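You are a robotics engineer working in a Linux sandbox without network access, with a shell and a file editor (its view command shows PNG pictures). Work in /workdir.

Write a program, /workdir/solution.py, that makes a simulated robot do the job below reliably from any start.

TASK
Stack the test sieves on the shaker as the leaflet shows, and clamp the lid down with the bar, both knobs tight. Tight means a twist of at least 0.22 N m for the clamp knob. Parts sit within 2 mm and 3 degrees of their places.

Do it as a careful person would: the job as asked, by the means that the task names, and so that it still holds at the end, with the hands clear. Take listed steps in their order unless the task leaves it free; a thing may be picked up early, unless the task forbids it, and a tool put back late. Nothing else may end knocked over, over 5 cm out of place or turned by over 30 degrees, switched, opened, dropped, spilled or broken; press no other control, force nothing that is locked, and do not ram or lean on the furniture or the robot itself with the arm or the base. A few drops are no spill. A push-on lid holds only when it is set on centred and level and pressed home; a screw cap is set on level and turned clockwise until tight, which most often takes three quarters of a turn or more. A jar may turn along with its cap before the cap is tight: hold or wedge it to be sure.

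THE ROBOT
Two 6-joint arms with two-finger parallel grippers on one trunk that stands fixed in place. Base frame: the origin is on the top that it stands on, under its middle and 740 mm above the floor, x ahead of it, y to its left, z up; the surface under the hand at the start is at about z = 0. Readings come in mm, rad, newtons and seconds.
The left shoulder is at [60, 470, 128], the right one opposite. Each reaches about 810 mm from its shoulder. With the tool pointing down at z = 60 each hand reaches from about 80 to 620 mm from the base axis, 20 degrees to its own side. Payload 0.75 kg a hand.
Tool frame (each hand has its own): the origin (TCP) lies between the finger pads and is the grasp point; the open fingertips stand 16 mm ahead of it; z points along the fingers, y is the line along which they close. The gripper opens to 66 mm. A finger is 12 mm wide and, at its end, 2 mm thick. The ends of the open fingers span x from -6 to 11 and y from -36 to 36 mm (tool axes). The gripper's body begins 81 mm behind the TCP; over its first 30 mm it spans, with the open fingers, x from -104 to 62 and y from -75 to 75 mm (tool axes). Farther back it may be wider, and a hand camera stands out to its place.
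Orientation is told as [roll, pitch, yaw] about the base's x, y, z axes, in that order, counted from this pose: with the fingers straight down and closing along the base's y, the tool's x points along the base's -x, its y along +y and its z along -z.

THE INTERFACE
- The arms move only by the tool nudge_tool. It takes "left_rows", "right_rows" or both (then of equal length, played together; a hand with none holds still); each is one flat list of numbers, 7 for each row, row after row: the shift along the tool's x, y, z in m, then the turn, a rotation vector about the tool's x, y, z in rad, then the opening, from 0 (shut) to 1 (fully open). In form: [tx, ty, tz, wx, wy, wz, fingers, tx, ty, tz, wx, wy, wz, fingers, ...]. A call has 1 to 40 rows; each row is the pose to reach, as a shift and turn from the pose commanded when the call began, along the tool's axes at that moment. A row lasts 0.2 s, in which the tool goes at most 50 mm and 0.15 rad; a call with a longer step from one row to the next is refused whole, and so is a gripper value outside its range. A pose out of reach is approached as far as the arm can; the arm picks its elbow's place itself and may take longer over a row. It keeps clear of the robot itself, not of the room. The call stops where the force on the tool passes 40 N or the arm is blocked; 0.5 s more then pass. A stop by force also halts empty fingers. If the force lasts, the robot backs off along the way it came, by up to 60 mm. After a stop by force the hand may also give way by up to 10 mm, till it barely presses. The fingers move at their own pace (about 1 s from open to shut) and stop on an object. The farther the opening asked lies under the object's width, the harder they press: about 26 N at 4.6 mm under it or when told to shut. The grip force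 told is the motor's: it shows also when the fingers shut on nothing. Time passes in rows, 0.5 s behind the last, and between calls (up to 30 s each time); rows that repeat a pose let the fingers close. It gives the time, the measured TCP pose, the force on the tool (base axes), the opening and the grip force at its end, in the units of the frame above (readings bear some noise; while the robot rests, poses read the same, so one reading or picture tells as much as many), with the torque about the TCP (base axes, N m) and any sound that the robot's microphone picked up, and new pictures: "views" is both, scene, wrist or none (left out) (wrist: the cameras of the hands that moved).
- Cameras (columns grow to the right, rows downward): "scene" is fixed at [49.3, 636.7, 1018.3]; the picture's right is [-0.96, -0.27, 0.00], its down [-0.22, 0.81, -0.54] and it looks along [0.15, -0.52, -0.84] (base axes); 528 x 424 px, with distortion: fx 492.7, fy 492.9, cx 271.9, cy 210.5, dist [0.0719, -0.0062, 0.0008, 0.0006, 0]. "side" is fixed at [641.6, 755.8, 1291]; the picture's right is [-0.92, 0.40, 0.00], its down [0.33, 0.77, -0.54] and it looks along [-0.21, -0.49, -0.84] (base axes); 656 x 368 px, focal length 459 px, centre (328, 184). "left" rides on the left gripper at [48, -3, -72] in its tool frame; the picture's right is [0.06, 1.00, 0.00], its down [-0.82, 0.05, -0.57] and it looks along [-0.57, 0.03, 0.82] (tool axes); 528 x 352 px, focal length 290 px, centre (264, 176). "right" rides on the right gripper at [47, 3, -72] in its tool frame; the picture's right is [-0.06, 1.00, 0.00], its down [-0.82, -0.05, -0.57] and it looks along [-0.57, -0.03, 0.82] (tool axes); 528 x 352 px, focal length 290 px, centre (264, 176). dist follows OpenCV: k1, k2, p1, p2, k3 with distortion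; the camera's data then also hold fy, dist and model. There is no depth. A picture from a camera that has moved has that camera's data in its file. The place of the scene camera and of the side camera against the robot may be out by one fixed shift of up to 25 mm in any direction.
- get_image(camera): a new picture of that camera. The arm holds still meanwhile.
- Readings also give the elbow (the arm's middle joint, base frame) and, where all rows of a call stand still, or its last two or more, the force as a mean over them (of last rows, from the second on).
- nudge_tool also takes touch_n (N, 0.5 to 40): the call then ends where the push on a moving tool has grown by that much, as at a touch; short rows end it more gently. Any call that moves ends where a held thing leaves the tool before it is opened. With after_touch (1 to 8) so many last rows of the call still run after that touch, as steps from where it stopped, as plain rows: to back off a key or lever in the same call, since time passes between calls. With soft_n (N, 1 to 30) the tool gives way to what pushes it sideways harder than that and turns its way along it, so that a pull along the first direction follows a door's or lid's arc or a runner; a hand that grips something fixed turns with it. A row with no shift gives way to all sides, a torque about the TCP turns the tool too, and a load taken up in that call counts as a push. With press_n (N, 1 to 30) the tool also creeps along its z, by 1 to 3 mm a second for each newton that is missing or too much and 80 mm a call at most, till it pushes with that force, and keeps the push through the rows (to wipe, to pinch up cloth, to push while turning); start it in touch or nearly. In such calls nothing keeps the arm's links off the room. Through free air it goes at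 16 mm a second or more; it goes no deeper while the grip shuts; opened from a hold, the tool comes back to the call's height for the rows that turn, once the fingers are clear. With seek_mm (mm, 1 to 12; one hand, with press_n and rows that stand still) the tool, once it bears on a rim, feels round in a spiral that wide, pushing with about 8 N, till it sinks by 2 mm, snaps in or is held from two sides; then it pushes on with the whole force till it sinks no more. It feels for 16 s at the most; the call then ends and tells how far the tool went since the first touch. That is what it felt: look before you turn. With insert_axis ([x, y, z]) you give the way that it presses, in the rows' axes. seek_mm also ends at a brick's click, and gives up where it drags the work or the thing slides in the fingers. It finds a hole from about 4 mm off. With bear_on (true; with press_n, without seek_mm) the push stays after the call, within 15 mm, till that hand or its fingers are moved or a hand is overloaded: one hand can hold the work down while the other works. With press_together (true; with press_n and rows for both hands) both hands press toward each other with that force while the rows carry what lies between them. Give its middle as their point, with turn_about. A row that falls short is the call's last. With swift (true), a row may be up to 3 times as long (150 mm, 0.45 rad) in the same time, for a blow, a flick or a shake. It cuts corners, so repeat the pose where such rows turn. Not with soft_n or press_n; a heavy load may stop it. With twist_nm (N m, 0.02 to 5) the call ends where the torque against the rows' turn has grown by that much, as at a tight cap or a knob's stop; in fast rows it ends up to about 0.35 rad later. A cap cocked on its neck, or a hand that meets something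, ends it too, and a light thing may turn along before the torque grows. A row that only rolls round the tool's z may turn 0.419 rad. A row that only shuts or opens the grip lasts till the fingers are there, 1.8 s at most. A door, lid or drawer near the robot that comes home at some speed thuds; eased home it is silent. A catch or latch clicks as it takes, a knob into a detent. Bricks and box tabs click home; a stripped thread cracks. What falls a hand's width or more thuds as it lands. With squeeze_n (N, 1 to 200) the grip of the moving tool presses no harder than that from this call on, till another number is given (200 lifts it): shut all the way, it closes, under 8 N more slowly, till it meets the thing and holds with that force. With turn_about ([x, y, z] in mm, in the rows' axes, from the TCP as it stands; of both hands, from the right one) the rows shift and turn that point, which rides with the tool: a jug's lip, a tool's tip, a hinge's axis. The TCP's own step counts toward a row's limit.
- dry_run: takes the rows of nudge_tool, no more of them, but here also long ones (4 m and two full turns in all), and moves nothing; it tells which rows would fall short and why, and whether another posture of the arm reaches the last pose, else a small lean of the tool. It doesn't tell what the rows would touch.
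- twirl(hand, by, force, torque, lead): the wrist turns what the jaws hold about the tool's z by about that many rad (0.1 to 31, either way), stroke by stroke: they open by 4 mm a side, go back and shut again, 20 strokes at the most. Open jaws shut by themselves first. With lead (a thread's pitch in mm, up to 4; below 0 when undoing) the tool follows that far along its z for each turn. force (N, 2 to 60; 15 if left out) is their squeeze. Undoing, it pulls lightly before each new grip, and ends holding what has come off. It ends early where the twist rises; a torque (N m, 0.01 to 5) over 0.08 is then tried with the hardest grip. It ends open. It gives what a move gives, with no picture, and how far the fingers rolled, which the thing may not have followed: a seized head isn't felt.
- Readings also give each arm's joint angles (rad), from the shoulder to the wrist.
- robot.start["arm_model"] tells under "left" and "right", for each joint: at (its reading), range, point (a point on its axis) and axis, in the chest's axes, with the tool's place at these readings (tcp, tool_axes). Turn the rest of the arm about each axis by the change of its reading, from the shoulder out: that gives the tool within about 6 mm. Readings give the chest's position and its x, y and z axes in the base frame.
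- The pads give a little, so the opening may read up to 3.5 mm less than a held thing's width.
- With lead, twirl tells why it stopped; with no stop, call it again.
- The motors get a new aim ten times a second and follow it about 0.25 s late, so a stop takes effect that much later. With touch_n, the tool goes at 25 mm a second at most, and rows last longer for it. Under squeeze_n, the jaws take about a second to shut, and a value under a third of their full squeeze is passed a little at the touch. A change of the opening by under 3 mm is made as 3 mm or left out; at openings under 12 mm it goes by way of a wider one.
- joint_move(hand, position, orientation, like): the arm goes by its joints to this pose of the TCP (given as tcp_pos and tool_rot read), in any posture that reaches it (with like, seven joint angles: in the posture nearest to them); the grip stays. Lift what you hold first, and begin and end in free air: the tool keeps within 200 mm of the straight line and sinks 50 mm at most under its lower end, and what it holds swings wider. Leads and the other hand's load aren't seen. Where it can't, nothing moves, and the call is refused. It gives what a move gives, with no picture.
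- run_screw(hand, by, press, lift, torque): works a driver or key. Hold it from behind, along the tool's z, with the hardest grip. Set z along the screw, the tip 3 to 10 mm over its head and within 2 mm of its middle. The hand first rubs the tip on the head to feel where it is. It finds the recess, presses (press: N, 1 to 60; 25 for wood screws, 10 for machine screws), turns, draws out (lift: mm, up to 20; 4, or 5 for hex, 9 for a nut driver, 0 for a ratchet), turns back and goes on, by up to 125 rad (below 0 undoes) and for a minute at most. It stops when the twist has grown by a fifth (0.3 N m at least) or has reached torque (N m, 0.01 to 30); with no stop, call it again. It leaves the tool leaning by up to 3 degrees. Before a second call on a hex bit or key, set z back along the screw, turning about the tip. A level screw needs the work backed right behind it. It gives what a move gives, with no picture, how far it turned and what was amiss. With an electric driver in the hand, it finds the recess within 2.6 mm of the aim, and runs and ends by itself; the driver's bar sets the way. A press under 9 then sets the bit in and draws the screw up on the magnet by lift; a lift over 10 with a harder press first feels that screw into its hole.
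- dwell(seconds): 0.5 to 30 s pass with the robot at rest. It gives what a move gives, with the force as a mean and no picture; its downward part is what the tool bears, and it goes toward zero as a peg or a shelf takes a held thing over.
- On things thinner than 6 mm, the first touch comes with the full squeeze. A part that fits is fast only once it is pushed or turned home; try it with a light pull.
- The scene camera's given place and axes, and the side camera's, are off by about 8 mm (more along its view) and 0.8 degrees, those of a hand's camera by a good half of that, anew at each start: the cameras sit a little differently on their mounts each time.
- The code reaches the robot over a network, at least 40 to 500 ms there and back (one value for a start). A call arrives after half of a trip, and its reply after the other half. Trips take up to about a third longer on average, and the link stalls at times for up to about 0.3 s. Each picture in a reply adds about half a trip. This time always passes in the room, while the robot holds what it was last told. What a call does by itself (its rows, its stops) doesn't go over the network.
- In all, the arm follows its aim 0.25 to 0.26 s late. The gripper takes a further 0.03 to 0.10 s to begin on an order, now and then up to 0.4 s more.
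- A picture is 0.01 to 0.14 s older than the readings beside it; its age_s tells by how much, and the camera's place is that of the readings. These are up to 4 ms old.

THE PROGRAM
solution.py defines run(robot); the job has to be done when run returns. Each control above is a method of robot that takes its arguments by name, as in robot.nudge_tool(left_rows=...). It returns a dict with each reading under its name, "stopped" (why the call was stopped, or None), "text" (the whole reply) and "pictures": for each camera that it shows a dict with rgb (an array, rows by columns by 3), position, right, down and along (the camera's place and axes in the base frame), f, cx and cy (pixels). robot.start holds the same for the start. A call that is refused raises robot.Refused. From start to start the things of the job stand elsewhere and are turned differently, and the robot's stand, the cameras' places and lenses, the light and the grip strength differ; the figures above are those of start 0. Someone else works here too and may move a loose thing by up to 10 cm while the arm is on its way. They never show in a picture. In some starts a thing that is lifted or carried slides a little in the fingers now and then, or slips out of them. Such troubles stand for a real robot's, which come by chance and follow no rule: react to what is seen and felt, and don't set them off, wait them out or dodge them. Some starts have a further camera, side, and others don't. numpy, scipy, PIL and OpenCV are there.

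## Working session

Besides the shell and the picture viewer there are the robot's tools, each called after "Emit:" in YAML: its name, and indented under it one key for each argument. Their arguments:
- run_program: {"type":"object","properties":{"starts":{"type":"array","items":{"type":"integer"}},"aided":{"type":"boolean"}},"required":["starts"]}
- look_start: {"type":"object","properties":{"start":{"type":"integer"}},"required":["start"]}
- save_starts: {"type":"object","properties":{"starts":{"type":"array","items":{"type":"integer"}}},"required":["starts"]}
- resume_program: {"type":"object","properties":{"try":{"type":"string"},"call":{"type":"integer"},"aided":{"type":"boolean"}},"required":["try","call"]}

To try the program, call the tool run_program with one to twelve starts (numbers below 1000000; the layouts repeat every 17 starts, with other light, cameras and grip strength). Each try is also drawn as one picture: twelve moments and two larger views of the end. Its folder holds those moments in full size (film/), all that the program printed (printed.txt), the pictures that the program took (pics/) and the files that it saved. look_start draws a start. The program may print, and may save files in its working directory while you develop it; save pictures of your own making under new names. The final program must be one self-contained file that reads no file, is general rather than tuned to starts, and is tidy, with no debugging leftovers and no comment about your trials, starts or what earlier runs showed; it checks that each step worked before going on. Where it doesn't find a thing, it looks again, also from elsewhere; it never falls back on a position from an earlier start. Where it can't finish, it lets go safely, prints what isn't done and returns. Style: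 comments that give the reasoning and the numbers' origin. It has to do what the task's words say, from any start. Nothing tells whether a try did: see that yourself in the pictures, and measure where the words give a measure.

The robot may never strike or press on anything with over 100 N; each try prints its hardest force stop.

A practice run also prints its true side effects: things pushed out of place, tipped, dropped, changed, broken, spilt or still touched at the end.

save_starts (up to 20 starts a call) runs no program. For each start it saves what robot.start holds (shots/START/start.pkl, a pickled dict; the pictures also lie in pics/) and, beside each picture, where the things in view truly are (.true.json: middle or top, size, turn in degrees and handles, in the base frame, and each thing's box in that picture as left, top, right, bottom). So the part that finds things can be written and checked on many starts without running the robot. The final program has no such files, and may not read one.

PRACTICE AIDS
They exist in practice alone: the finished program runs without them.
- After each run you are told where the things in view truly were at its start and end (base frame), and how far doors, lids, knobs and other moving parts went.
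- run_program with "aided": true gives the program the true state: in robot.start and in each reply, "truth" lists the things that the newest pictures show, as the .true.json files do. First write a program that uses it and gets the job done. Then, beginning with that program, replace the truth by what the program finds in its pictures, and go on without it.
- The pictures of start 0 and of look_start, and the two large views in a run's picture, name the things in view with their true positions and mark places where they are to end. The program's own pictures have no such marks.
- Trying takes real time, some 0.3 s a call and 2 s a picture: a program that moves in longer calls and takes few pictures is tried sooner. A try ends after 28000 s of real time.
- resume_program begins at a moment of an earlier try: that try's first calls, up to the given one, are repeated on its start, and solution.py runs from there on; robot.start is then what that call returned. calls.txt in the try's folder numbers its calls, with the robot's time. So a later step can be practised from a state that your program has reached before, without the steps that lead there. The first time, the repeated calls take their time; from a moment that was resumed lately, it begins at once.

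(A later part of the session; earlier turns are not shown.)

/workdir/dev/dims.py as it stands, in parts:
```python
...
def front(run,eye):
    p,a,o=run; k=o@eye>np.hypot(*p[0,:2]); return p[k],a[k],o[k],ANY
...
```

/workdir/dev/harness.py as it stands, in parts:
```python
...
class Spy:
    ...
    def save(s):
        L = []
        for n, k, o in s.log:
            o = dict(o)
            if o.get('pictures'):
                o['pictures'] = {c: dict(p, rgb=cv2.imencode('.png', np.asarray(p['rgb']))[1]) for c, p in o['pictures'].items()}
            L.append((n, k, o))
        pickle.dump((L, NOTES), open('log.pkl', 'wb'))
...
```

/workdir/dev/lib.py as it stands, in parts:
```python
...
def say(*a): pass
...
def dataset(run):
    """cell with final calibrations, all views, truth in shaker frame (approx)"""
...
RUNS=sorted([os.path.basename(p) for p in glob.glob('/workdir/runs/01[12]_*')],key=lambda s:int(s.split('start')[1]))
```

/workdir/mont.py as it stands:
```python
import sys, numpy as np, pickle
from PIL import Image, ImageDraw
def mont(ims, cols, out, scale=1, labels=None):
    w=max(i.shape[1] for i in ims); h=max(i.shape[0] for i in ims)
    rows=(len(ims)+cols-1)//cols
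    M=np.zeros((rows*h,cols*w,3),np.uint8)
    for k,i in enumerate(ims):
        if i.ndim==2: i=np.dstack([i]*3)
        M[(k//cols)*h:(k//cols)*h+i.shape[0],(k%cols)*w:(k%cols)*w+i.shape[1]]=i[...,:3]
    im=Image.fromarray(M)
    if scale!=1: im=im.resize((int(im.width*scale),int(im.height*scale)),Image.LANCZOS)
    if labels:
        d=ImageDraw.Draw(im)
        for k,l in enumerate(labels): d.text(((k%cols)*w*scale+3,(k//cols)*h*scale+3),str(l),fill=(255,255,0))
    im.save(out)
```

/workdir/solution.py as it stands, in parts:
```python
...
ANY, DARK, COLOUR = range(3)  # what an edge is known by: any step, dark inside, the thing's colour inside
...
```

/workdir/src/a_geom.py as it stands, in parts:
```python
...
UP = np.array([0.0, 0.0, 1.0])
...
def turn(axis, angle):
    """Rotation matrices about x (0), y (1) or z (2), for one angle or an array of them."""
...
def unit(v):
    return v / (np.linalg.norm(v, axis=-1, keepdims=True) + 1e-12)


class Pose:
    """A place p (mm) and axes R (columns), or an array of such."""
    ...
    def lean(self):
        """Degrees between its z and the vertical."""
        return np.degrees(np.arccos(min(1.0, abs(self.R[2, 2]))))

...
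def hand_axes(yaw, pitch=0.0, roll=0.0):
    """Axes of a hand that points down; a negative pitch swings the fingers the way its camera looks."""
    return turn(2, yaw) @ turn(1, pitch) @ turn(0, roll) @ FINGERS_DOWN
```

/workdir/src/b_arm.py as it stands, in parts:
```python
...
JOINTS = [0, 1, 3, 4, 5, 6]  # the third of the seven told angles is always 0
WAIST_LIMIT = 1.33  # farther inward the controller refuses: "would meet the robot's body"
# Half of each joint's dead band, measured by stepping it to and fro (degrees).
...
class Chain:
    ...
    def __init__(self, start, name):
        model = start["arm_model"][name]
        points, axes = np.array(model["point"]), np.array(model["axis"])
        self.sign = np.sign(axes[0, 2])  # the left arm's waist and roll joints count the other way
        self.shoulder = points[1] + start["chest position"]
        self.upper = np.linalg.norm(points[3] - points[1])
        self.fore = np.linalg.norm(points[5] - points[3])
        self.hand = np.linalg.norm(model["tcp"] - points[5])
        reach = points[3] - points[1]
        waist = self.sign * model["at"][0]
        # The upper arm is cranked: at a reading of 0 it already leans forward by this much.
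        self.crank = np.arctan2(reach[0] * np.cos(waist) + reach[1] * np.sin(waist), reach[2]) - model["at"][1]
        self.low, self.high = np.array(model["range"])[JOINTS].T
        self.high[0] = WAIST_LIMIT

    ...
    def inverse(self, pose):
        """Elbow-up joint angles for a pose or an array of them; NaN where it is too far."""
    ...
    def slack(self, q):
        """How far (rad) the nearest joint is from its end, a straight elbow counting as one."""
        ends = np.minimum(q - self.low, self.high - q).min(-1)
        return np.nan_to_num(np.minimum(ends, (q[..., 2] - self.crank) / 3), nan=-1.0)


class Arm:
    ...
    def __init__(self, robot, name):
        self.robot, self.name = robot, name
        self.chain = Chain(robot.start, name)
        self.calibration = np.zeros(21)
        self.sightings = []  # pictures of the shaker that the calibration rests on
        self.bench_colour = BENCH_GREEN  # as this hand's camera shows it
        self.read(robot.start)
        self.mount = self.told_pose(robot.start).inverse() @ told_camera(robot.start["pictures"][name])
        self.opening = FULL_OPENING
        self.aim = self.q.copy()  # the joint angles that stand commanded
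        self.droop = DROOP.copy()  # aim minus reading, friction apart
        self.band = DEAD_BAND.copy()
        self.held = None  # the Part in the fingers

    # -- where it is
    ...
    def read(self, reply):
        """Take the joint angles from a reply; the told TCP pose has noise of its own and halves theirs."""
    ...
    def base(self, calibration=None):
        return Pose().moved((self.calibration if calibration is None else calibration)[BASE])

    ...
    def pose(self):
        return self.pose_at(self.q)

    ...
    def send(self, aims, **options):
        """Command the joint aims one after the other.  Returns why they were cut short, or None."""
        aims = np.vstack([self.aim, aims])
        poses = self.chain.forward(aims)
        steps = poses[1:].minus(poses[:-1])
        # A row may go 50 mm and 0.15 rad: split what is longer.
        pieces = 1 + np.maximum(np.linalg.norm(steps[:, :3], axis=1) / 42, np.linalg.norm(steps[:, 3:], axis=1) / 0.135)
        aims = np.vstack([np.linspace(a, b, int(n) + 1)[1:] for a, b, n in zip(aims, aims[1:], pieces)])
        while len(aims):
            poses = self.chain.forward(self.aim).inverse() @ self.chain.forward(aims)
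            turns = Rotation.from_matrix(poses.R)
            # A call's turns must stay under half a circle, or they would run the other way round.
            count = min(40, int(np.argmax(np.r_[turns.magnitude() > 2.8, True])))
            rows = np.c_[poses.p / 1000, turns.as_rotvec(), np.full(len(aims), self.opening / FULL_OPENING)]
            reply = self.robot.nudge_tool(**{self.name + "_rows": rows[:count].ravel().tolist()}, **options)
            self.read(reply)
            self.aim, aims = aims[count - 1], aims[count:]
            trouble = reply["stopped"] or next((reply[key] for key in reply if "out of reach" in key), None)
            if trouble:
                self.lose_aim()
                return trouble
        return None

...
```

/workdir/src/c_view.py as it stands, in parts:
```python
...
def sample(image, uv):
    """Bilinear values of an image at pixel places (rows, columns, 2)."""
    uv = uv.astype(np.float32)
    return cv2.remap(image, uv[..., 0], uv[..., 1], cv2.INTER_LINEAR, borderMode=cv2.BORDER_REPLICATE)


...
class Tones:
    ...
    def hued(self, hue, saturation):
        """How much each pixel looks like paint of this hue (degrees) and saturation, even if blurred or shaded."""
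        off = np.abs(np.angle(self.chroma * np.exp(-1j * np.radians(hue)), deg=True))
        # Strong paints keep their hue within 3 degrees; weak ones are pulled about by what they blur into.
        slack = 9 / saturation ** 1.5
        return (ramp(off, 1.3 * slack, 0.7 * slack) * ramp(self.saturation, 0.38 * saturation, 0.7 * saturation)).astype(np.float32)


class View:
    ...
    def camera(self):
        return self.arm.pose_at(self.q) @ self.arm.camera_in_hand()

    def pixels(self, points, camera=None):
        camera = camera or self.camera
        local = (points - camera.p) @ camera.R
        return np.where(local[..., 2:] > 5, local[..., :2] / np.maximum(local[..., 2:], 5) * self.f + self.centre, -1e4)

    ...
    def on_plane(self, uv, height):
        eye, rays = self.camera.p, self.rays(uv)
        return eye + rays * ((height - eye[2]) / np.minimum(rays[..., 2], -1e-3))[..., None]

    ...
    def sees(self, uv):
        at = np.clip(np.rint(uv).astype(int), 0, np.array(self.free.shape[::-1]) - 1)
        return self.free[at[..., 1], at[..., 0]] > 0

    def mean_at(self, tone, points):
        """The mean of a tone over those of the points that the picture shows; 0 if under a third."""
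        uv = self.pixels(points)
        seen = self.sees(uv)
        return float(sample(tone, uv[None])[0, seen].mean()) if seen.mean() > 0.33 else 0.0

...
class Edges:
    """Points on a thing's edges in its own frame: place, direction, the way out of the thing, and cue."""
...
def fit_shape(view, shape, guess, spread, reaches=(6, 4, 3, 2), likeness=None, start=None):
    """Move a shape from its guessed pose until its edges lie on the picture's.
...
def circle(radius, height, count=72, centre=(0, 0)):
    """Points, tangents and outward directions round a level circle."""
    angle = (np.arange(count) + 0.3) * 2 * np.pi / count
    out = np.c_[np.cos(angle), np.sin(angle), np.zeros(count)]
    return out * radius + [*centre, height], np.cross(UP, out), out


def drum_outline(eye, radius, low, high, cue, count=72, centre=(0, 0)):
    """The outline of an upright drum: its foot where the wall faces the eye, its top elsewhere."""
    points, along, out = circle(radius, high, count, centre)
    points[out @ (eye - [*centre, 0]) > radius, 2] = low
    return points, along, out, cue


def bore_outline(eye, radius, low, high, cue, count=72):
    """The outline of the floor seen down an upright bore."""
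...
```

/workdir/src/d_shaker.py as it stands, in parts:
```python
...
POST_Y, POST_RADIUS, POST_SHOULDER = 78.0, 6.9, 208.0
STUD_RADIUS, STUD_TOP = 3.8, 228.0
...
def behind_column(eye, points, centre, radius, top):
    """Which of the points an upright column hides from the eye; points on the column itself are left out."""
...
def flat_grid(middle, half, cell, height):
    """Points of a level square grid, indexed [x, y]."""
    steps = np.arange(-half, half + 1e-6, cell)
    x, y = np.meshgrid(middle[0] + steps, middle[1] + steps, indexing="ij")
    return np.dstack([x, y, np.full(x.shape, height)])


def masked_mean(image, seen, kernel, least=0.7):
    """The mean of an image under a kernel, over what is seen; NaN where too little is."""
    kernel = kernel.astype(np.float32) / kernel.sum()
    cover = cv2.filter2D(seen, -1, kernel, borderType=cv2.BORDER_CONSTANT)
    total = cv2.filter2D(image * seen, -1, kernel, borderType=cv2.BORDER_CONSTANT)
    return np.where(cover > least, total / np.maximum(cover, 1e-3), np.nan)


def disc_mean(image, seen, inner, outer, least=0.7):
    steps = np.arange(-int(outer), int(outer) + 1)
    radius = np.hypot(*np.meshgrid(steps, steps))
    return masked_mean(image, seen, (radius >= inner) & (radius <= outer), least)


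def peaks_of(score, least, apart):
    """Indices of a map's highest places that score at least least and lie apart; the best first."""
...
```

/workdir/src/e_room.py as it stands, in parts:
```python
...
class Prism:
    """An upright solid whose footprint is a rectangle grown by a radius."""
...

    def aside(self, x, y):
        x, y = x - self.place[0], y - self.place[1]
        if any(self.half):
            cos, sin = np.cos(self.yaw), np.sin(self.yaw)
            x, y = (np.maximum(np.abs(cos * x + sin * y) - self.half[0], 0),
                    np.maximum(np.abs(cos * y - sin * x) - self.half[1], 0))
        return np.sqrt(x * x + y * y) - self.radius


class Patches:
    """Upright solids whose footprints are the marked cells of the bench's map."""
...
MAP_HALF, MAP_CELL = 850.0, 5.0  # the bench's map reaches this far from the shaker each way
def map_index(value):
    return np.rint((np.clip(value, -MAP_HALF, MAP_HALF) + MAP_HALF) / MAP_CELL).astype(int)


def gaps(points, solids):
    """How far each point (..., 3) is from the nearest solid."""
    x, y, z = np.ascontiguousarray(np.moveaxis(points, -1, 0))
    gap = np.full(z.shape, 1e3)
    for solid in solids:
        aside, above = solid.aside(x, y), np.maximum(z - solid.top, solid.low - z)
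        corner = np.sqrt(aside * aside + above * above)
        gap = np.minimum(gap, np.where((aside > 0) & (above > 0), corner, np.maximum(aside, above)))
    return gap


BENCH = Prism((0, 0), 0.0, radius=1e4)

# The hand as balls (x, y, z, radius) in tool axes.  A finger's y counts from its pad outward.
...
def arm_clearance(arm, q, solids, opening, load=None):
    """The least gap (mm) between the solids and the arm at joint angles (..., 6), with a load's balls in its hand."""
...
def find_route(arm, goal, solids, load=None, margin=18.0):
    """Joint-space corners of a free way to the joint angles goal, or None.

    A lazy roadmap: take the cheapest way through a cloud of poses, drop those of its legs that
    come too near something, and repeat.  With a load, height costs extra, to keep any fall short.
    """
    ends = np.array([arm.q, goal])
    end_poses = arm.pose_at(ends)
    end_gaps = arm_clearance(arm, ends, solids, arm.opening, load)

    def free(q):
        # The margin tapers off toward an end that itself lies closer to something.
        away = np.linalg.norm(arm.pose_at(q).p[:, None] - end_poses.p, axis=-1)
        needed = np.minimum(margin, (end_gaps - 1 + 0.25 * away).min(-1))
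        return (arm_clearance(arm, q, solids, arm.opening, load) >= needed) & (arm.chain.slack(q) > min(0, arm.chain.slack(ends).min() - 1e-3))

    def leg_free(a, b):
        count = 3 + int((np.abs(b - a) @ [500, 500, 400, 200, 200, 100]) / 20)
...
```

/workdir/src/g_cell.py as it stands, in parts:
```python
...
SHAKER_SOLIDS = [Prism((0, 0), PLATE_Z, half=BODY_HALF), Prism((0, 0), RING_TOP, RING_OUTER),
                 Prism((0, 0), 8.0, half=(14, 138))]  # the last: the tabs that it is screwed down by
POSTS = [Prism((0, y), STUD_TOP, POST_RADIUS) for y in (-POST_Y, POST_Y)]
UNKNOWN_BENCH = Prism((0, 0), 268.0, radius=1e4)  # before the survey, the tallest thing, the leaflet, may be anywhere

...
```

View /workdir/start0/pics/000_scene.png

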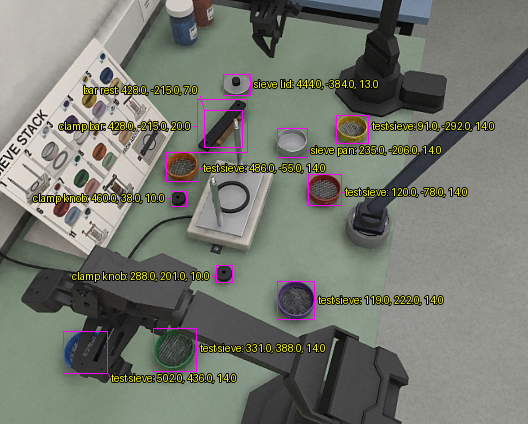

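```bash
cd /workdir; python - <<'E'
import re
def sub(f,a,b,c=1):
    s=open(f).read(); assert a in s,(f,a); open(f,'w').write(s.replace(a,b,c))
# arm
sub('src/b_arm.py','''WAIST_LIMIT = 1.33  # farther inward the controller refuses: "would meet the robot's body"''','''WAIST_LIMIT, ELBOW_LIMIT = 1.33, 2.58  # beyond these the controller holds the arm off the robot's body''')
sub('src/b_arm.py',"self.high[0] = WAIST_LIMIT","self.high[[0, 2]] = WAIST_LIMIT, ELBOW_LIMIT")
sub('src/b_arm.py',"        self.held = None  # the Part in the fingers\n","        self.held, self.hold = None, None  # the Part in the fingers, and its pose in the tool's frame\n")
sub('src/b_arm.py','''            reply = self.robot.nudge_tool(**{self.name + "_rows": rows[:count].ravel().tolist()}, **options)
''','''            try:
                reply = self.robot.nudge_tool(**{self.name + "_rows": rows[:count].ravel().tolist()}, **options)
            except self.robot.Refused as refusal:
                return "refused: %s" % refusal
''')
# room
sub('src/e_room.py','''    def aside(self, x, y):
        x, y = x - self.place[0], y - self.place[1]''','''    def aside(self, x, y, z):
        x, y = x - self.place[0], y - self.place[1]''')
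sub('src/e_room.py','''    def aside(self, x, y):
        return self.distance[map_index(x), map_index(y)]
''','''    def aside(self, x, y, z):
        return self.distance[map_index(x), map_index(y)]


class Tent:
    """The leaflet, an A3 card folded to stand as a tent.  Its frame lies at the middle of its front foot, x backward."""

    half_length, depth, top, low = 210.0, 193.0, 265.0, -1e3

    def __init__(self, pose):
        self.back = pose.inverse()

    def aside(self, x, y, z):
        x, y = (self.back.R[k, 0] * x + self.back.R[k, 1] * y + self.back.p[k] for k in (0, 1))
        slope = np.arctan2(self.depth / 2, self.top)
        off_face = (np.abs(x - self.depth / 2) - self.depth / 2) * np.cos(slope) + z * np.sin(slope)
        # Its ends are found less surely than its front.
        return np.maximum(off_face - 4, np.abs(y) - self.half_length - 15)
''')
sub('src/e_room.py',"solid.aside(x, y), np.max","solid.aside(x, y, z), np.max")
sub('src/e_room.py','''BENCH = Prism((0, 0), 0.0, radius=1e4)
''','''def layer(top):
    """A solid that covers the whole bench up to this height."""
    return Prism((0, 0), top, radius=1e4)

''')
sub('src/e_room.py','''        return (arm_clearance(arm, q, solids, arm.opening, load) >= needed) & (arm.chain.slack(q) > min(0, arm.chain.slack(ends).min() - 1e-3))
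''','''        return (arm_clearance(arm, q, solids, arm.width, load) >= needed) & (arm.chain.slack(q) > least_slack)
''')
sub('src/e_room.py','''    end_gaps = arm_clearance(arm, ends, solids, arm.opening, load)
''','''    end_gaps = arm_clearance(arm, ends, solids, arm.width, load)
    least_slack = min(0, arm.chain.slack(ends).min() - 1e-3)
''')
E
cat > src/f_parts.py <<'E'


# ---------------------------------------------------------------- the parts
# Sizes (mm) are from fits to close hand-camera pictures.  A part's frame lies under its middle, z up.

class Overhead:
    """A picture's tones as seen from straight above, for things about 16 mm over a level."""

    CELL = 2.0

    def __init__(self, view, level=0.0):
        self.view, eye = view, view.camera.p
        reach = min(420, 1.3 * (eye[2] - level))
        middle = eye + np.clip(view.on_plane(view.centre, level) - eye, -0.35 * reach, 0.35 * reach)
        self.grid = flat_grid(middle, reach, self.CELL, level + 16)
        self.uv = view.pixels(self.grid)
        # Seen flatter than 35 degrees, things smear too much for flat templates.
        self.seen = (view.sees(self.uv) & (unit(eye - self.grid)[..., 2] > 0.57)).astype(np.float32)

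    def ring(self, tone, inner, outer, least=0.7, unseen=0.0):
        """The mean of a tone over a ring (mm) round each cell, where at least so much of the ring is seen."""
        mean = disc_mean(sample(tone, self.uv), self.seen, inner / self.CELL, outer / self.CELL, least)
        return np.nan_to_num(mean, nan=unseen)

    def poses(self, score, least):
        return [Pose(self.grid[at] - 16 * UP) for at in peaks_of(score, least, 30 / self.CELL)[:4]]


TILTS = (0, -10, 10, -20, 20, -30, 30)  # of the hand about its closing line, which leaves the pads upright
TIP_CORNERS = np.array([[-3.5, 0, 16], [8.0, 0, 16]])
PAD_MIDDLE = np.array([0, 0, 9.0])


def pinches(place, yaw=0.0):
    """Hand poses at each tilt with the pads over a place and the fingertips' lowest corner at its height."""
    R = hand_axes(yaw, np.radians(TILTS))
    return Pose(place - np.c_[(R @ PAD_MIDDLE)[:, :2], (R @ TIP_CORNERS.T)[:, 2].min(1)], R)


class Part:
    """A loose part.  Its pose is None while it isn't known where it lies."""

    radius = height = 0.0
    thickness = 0.0  # between the pads
    engagement = 0.0  # how far it drops over or into what it is set on
    turns = np.radians(np.arange(0, 360, 10))  # about its own z, after which it is as before
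    spread = np.array([15, 15, 2.5, 0.008, 0.008, 1e-4])  # of a pose guessed for it on a level top
    hold_spread = np.array([4, 4, 4, 0.06, 0.06, 1e-4])  # of its pose in the fingers, in its own axes
    # What a fit has to reach: the share of its edges found, the agreement of its faces, the bare bench round it.
    # Each lies between what the part itself gives and what the leaflet's drawings or other parts give.
    proof = (0.0, 0.0, 0.0)

    def __init__(self, name):
        self.name, self.pose, self.placed = name, None, False

    @property
    def opening(self):
        return self.thickness + 20

    def likeness(self, view):
        return None

    def fit(self, view, guess, spread, within):
        """Its pose in the picture, looked for within so many mm of the guess."""
        reach = np.clip(within * view.f / np.linalg.norm(guess.p - view.camera.p), 3, 24)
        return fit_shape(view, self.edges, guess, spread, np.geomspace(reach, 2, 3 + int(reach / 4)), self.likeness(view))

    def agreement(self, view, pose):
        """How well (0 to 1) the worst of its faces shows the tone that it would have at this pose."""
        return min(view.mean_at(tone, pose(points)) for points, tone in self.faces(view))

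    def bench_round(self, view, pose):
        """The share of bare bench just outside its outline."""
        edges = self.edges(pose.inverse()(view.camera.p[None])[0])
        return view.mean_at(view.tones.bare, pose(edges.points + 9 * edges.out)[:edges.first_run])

    def proven(self, view, fit, new=False):
        """Whether the fit shows this part; one that is newly found also has to stand free on the bench."""
        say('     ', self.name, fit.pose.p, 'lean', fit.pose.lean(), 'share', fit.share, 'iv', fit.in_view, 'ag', self.agreement(view, fit.pose), 'br', self.bench_round(view, fit.pose), 'new' * new) if VERBOSE else 0  #DBG
        return (fit.in_view > (0.75 if new else 0.4) and fit.share > self.proof[0]
                and self.agreement(view, fit.pose) > self.proof[1]
                and (not new or self.bench_round(view, fit.pose) > self.proof[2]))

    def footprint(self):
        return np.vstack([circle(share * self.radius, 0, 12)[0] for share in (0.4, 0.85)])

    def balls(self):
        """Balls (x, y, z, radius) that fill it."""
        return np.c_[circle(self.radius - 12, self.height / 2, 10)[0], np.full(10, self.height / 2)]

    def solids(self):
        axis = self.pose.R[:, 2]
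        middle = self.pose.p + axis * self.height / 2
        flat, aslant = abs(axis[2]), np.hypot(*axis[:2])
        return [Prism(middle, middle[2] + flat * self.height / 2 + aslant * self.radius, self.radius + aslant * 3)]


class Dish(Part):
    """The pan or a sieve: a 20 mm wall on a tapered skirt that drops into the one below."""

    radius, inner, height, thickness, engagement = 40.1, 37.4, 27.0, 2.7, 7.0

    def grasps(self):
        # It is wider than the hand opens, so its wall is pinched, with the tips 4 mm over the mesh.
        both = [pinches(np.array([0, side * (self.radius + self.inner) / 2, 14.0])) for side in (-1, 1)]
        return Pose(np.vstack([each.p for each in both]), np.vstack([each.R for each in both]))


class Pan(Dish):
    proof = (0.6, 0.5, 0.62)

    def edges(self, eye):
        # Its polished outside mirrors the bench, so only the rim and the floor show.
        return Edges((*circle(self.radius, self.height, 96), ANY), (*circle(self.inner, self.height, 48), ANY))

    def faces(self, view):
        return [(circle(radius, self.height, 24)[0], view.tones.pale) for radius in (6, 20, 30, 37)]

    def candidates(self, overhead):
        tones = overhead.view.tones
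        score = (overhead.ring(tones.pale, 0, 34) - 2 * overhead.ring(tones.dark, 0, 18)
                 - overhead.ring(1 - tones.bare, 48, 58, 0.4, 1))
        return overhead.poses(score, 0.35)


class Sieve(Dish):
    proof = (0.33, 0.42, 0.3)

    def __init__(self, name, hue, saturation):
        super().__init__(name + " sieve")
        self.hue, self.saturation = hue, saturation

    def likeness(self, view):
        return view.tones.hued(self.hue, self.saturation)

    def edges(self, eye):
        return Edges(drum_outline(eye, self.radius, self.engagement, self.height, COLOUR, 96),
                     bore_outline(eye, self.inner, self.height - 0.1, self.height, ANY, 48))

    def faces(self, view):
        paint = self.likeness(view)
        # From afar the rim is a pixel wide and blurred: take the best of the pixels about it.
        return [(circle(38.7, self.height, 36)[0], cv2.dilate(paint, np.ones((3, 3), np.uint8))),
                (circle(12, 17, 12)[0], 1 - paint)]

    def candidates(self, overhead):
        paint = self.likeness(overhead.view)
        score = overhead.ring(paint, 35, 42, 0.55) - overhead.ring(paint, 0, 20, 0.3) - overhead.ring(paint, 56, 62, 0.3)
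        return overhead.poses(score, 0.22)


class Lid(Part):
    radius, height, thickness, engagement, disc_top = 40.0, 26.0, 24.0, 7.0, 10.0
    proof = (0.65, 0.2, 0.5)

    def grasps(self):
        return pinches((self.disc_top + 3) * UP)

    def edges(self, eye):
        points, along, out, cue = drum_outline(eye, self.radius, 8.5, 9.5, ANY, 96)
        clear = ~behind_column(eye, points, (0, 0), self.thickness / 2 + 1, self.height + 1)
        return Edges((points[clear], along[clear], out[clear], cue),
                     drum_outline(eye, self.thickness / 2, self.disc_top, self.height, DARK, 36))

    def faces(self, view):
        return [(circle(32, self.disc_top, 24)[0], view.tones.pale), (circle(7, self.height, 12)[0], view.tones.dark)]

    def candidates(self, overhead):
        tones = overhead.view.tones
        score = (np.minimum(overhead.ring(tones.pale, 20, 34), overhead.ring(tones.dark, 0, 10))
                 - overhead.ring(1 - tones.bare, 48, 58, 0.4, 1))
        return overhead.poses(score, 0.3)


class Knob(Part):
    radius, height, thickness, boss, bore = 18.0, 20.0, 36.0, 6.0, 4.2
    proof = (0.75, 0.3, 0.6)

    def grasps(self):
        return pinches((self.boss + 1) * UP)

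    def edges(self, eye):
        return Edges(drum_outline(eye, self.radius, self.boss, self.height, DARK, 60))

    def faces(self, view):
        return [(circle(radius, self.height, 16)[0], view.tones.dark) for radius in (8, 14)]

    def candidates(self, overhead):
        tones = overhead.view.tones
        score = np.minimum(overhead.ring(tones.dark, 0, 16), overhead.ring(tones.bare, 26, 34, 0.5)) \
            - overhead.ring(tones.dark, 24, 30, 0.5)
        return overhead.poses(score, 0.45)


class Bar(Part):
    """It lies along its own y, as it does on the posts."""

    half, height, hole = (15.0, 95.0), 12.0, 5.0
    radius, thickness, engagement = half[0], 2 * half[0], STUD_TOP - POST_SHOULDER
    turns = np.array([0, np.pi])
    spread = np.array([15, 15, 7, 0.06, 0.06, 0.1])  # it may lie on its rest, or lean on it
    hold_spread = np.array([2, 5, 4, 0.08, 0.015, 0.02])  # the pads square it but for a turn about the closing line
    proof = (0.8, 0.4, 0.3)

    def grasps(self):
        return pinches(2.5 * UP, np.pi / 2)

    def edges(self, eye):
        runs = []
        for axis, count in ((0, 48), (1, 14)):
            for side in (-1, 1):
                out, along = side * np.eye(3)[axis], np.eye(3)[1 - axis]
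                line = out * self.half[axis] + np.linspace(-0.95, 0.95, count)[:, None] * along * self.half[1 - axis]
                runs.append((line + (0 if out @ eye > self.half[axis] else self.height) * UP, along, out, DARK))
        return Edges(*runs)

    def faces(self, view):
        return [(np.linspace([x, -88, self.height], [x, 88, self.height], 30), view.tones.dark) for x in (-9, 9)]

    def candidates(self, overhead):
        dark, seen = sample(overhead.view.tones.dark, overhead.uv)[::2, ::2].copy(), overhead.seen[::2, ::2].copy()
        x, y = np.meshgrid(*[np.arange(-112, 113, 2 * overhead.CELL)] * 2, indexing="ij")
        yaws, scores = np.radians(np.arange(0, 180, 6)), []
        for yaw in yaws:
            across, along = np.abs(np.cos(yaw) * x + np.sin(yaw) * y), np.abs(np.cos(yaw) * y - np.sin(yaw) * x)
            on, beside, beyond = (masked_mean(dark, seen, kernel, least) for kernel, least in (
                ((across < 13) & (along < 93), 0.7), ((np.abs(across - 30) < 6) & (along < 93), 0.4),
                ((across < 13) & (np.abs(along - 106) < 6), 0.25)))
            scores.append(np.nan_to_num(on - beside - 0.3 * beyond))
        return [Pose(overhead.grid[::2, ::2][at] - 10 * UP, turn(2, yaws[np.argmax(scores, 0)[at]]))
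                for at in peaks_of(np.max(scores, 0), 0.6, 12)[:3]]

    def footprint(self):
        return np.array([[x, y, 0] for x in (-12, 12) for y in np.linspace(-90, 90, 13)])

    def balls(self):
        return np.array([[x, y, 6, 8] for x in (-8, 8) for y in np.linspace(-88, 88, 11)])

    def solids(self):
        ends = self.pose(np.array([[0, side * self.half[1], self.height] for side in (-1, 1)]))[:, 2]
        return [Prism(self.pose.p, ends.max(), half=self.half, yaw=self.pose.yaw(), low=ends.min() - self.height)]


# The leaflet's order from the pan up, finest mesh first, with the hue (degrees) and
# saturation of each sieve's paint as Tones counts them.
SIEVE_PAINTS = {"purple": (-64, 0.55), "yellow": (76, 1.0), "blue": (-111, 0.8), "red": (33, 1.1),
                "green": (163, 0.55), "orange": (52, 1.1)}
VERBOSE = True  #DBG


# ---------------------------------------------------------------- the bench's map

class BenchMap:
    """Where pictures have shown bare bench, and from that, what else stands on it."""

    def __init__(self):
        self.grid = flat_grid((0, 0), MAP_HALF, MAP_CELL, 0)
        self.bare, self.pale, self.seen = np.zeros((3,) + self.grid.shape[:2], np.float32)
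        self.explained = np.zeros(self.seen.shape, bool)  # by the robot, the shaker, or a part that lies or lay there

    def shown(self, view):
        """The cells that the picture shows from well above, and their pixels."""
        uv = view.pixels(self.grid)
        return view.sees(uv) & (unit(view.camera.p - self.grid)[..., 2] > 0.55), uv

    def add(self, view):
        seen, uv = self.shown(view)
        # Seen past a tall thing from one side, a cell is bare though that thing hides it from another.
        self.bare = np.maximum(self.bare, seen * cv2.blur(sample(view.tones.bare, uv), (3, 3)))
        self.pale += seen * sample(view.tones.pale, uv)
        self.seen += seen

    def explain(self, solids, within):
        self.explained |= gaps(self.grid + 5 * UP, solids) < within

    def leaflet(self):
        """The Tent whose front foot best parts bare bench from paper, with bare bench at its ends; or None."""
        seen = ((self.seen > 0) & ~(self.explained & (self.bare < 0.5))).astype(np.float32)
        paper = (self.pale / np.maximum(self.seen, 1) * (1 - self.bare)).astype(np.float32)
        x, y = np.meshgrid(*[np.arange(-260, 261, MAP_CELL)] * 2, indexing="ij")
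        best, tent = 0.0, None
        for yaw in np.radians(np.arange(-24, 25, 2)):
            back, along = np.cos(yaw) * x + np.sin(yaw) * y, np.abs(np.cos(yaw) * y - np.sin(yaw) * x) - Tent.half_length
            before = masked_mean(self.bare, seen, (np.abs(back + 10) < 10) & (along < 0), 0.2)
            behind = masked_mean(paper - self.bare, seen, (np.abs(back - 12) < 12) & (along < 0), 0.2)
            beside = masked_mean(self.bare, seen, (np.abs(back - 20) < 20) & (np.abs(along - 15) < 15), 0.2)
            score = np.nan_to_num(before + behind + np.nan_to_num(beside) - 1.7)
            at = np.unravel_index(score.argmax(), score.shape)
            if score[at] > best:
                best, tent = score[at], Tent(Pose(self.grid[at], turn(2, yaw)))
        say('tent', best, tent and tent.back.inverse().p, tent and np.degrees(tent.back.inverse().yaw()))  #DBG
        return tent

    def furniture(self):
        """The leaflet, and any other unexplained thing of a jar's breadth, which is taken to be as tall as it."""
        tent = self.leaflet()
        strange = (self.seen > 0) & (self.bare < 0.5) & ~self.explained
        if tent:
            strange &= gaps(self.grid, [tent]) > 40
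        strange = cv2.morphologyEx(strange.astype(np.uint8), cv2.MORPH_OPEN, cv2.getStructuringElement(cv2.MORPH_ELLIPSE, (11, 11)))
        return [Patches(strange > 0, Tent.top)] + ([tent] if tent else [])
E
cat > tmp/t_map.py <<'E'
exec(open('dev/lib.py').read())
VERBOSE=False
ims=[]
for run in RUNS:
    c,V,T=dataset(run); t0=time.time(); m=BenchMap()
    for a in c.arms: a.bench_colour=np.median([np.median(v.image[v.free>0],0) for v in V if v.arm is a and v.survey],0)
    for v in V: m.add(v)
    m.explain(SHAKER_SOLIDS,50)
    for j,t in enumerate(T['all'][:11]):
        p=np.r_[t['centre'][:2]]+T['shift'][:2]
        m.explain([Prism(p,30,{8:90,9:18,10:18}.get(j,40))],40)
    m.explained|=c.arms[0].base().inverse()(m.grid)[...,0]<180
    F=m.furniture(); lf=T.get('leaflet')
    if len(F)>1:
        P=F[1].back.inverse(); cen=P(np.array([[96.5,0,0]]))[0]-T['shift']
        print(run,cen[:2],round(np.degrees(P.yaw()),1),lf and (lf['centre'],lf.get('turn')),round(time.time()-t0,1))
    else: print(run,'no tent')
    im=np.dstack([m.pale/np.maximum(m.seen,1)*(1-m.bare),m.bare,(m.seen==0)*0.3])*200
    im[F[0].distance<0]=(255,0,255)
    if len(F)>1: im[np.abs(gaps(m.grid,[F[1]]))<3]=255
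    ims.append(np.uint8(im[::-1,::-1][40:-80]))
from PIL import Image
while len(ims)%4: ims.append(ims[0]*0)
Image.fromarray(np.vstack([np.hstack(ims[i:i+4]) for i in range(0,len(ims),4)])).save('tmp/a.png')
E
sed -i 's/^UNKNOWN_BENCH = Prism((0, 0), 268.0, radius=1e4)/UNKNOWN_BENCH = layer(Tent.top + 3)/' src/g_cell.py; python tmp/t_map.py
```

```text
011_start0 [670.78  35.  ] -4.0 ([662.0, 28.0, 133.0], None) 1.1
012_start1 [658.5  -85.05] -4.0 ([654.0, -82.0, 133.0], None) 1.1
012_start2 [654.39 -76.74] 8.0 ([645.0, -76.0, 133.0], None) 1.1
012_start3 [667.97 139.54] 0.0 ([666.0, 137.0, 133.0], None) 1.1
011_start4 [652.68 -63.79] 0.0 ([647.0, -73.0, 133.0], None) 1.0
012_start5 [659.76 -66.91] 0.0 ([645.0, -64.0, 133.0], None) 1.2
012_start6 [648.34 121.91] 0.0 ([646.0, 122.0, 133.0], None) 1.1
012_start7 [645.98 153.31] 6.0 ([644.0, 151.0, 133.0], None) 1.1
012_start8 [ 598.58 -107.32] -4.0 ([592.0, -99.0, 133.0], None) 1.1
012_start9 [675.11 116.27] 0.0 ([669.0, 130.0, 133.0], None) 1.1
012_start10 [612.97  66.1 ] 0.0 ([608.0, 65.0, 133.0], None) 1.1
012_start11 [613.68  97.95] 0.0 ([611.0, 102.0, 133.0], None) 1.0
012_start13 [652.65  97.7 ] 2.0 ([643.0, 103.0, 133.0], None) 1.2
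012_start16 [672.8   59.16] 0.0 ([666.0, 68.0, 133.0], None) 1.0
```

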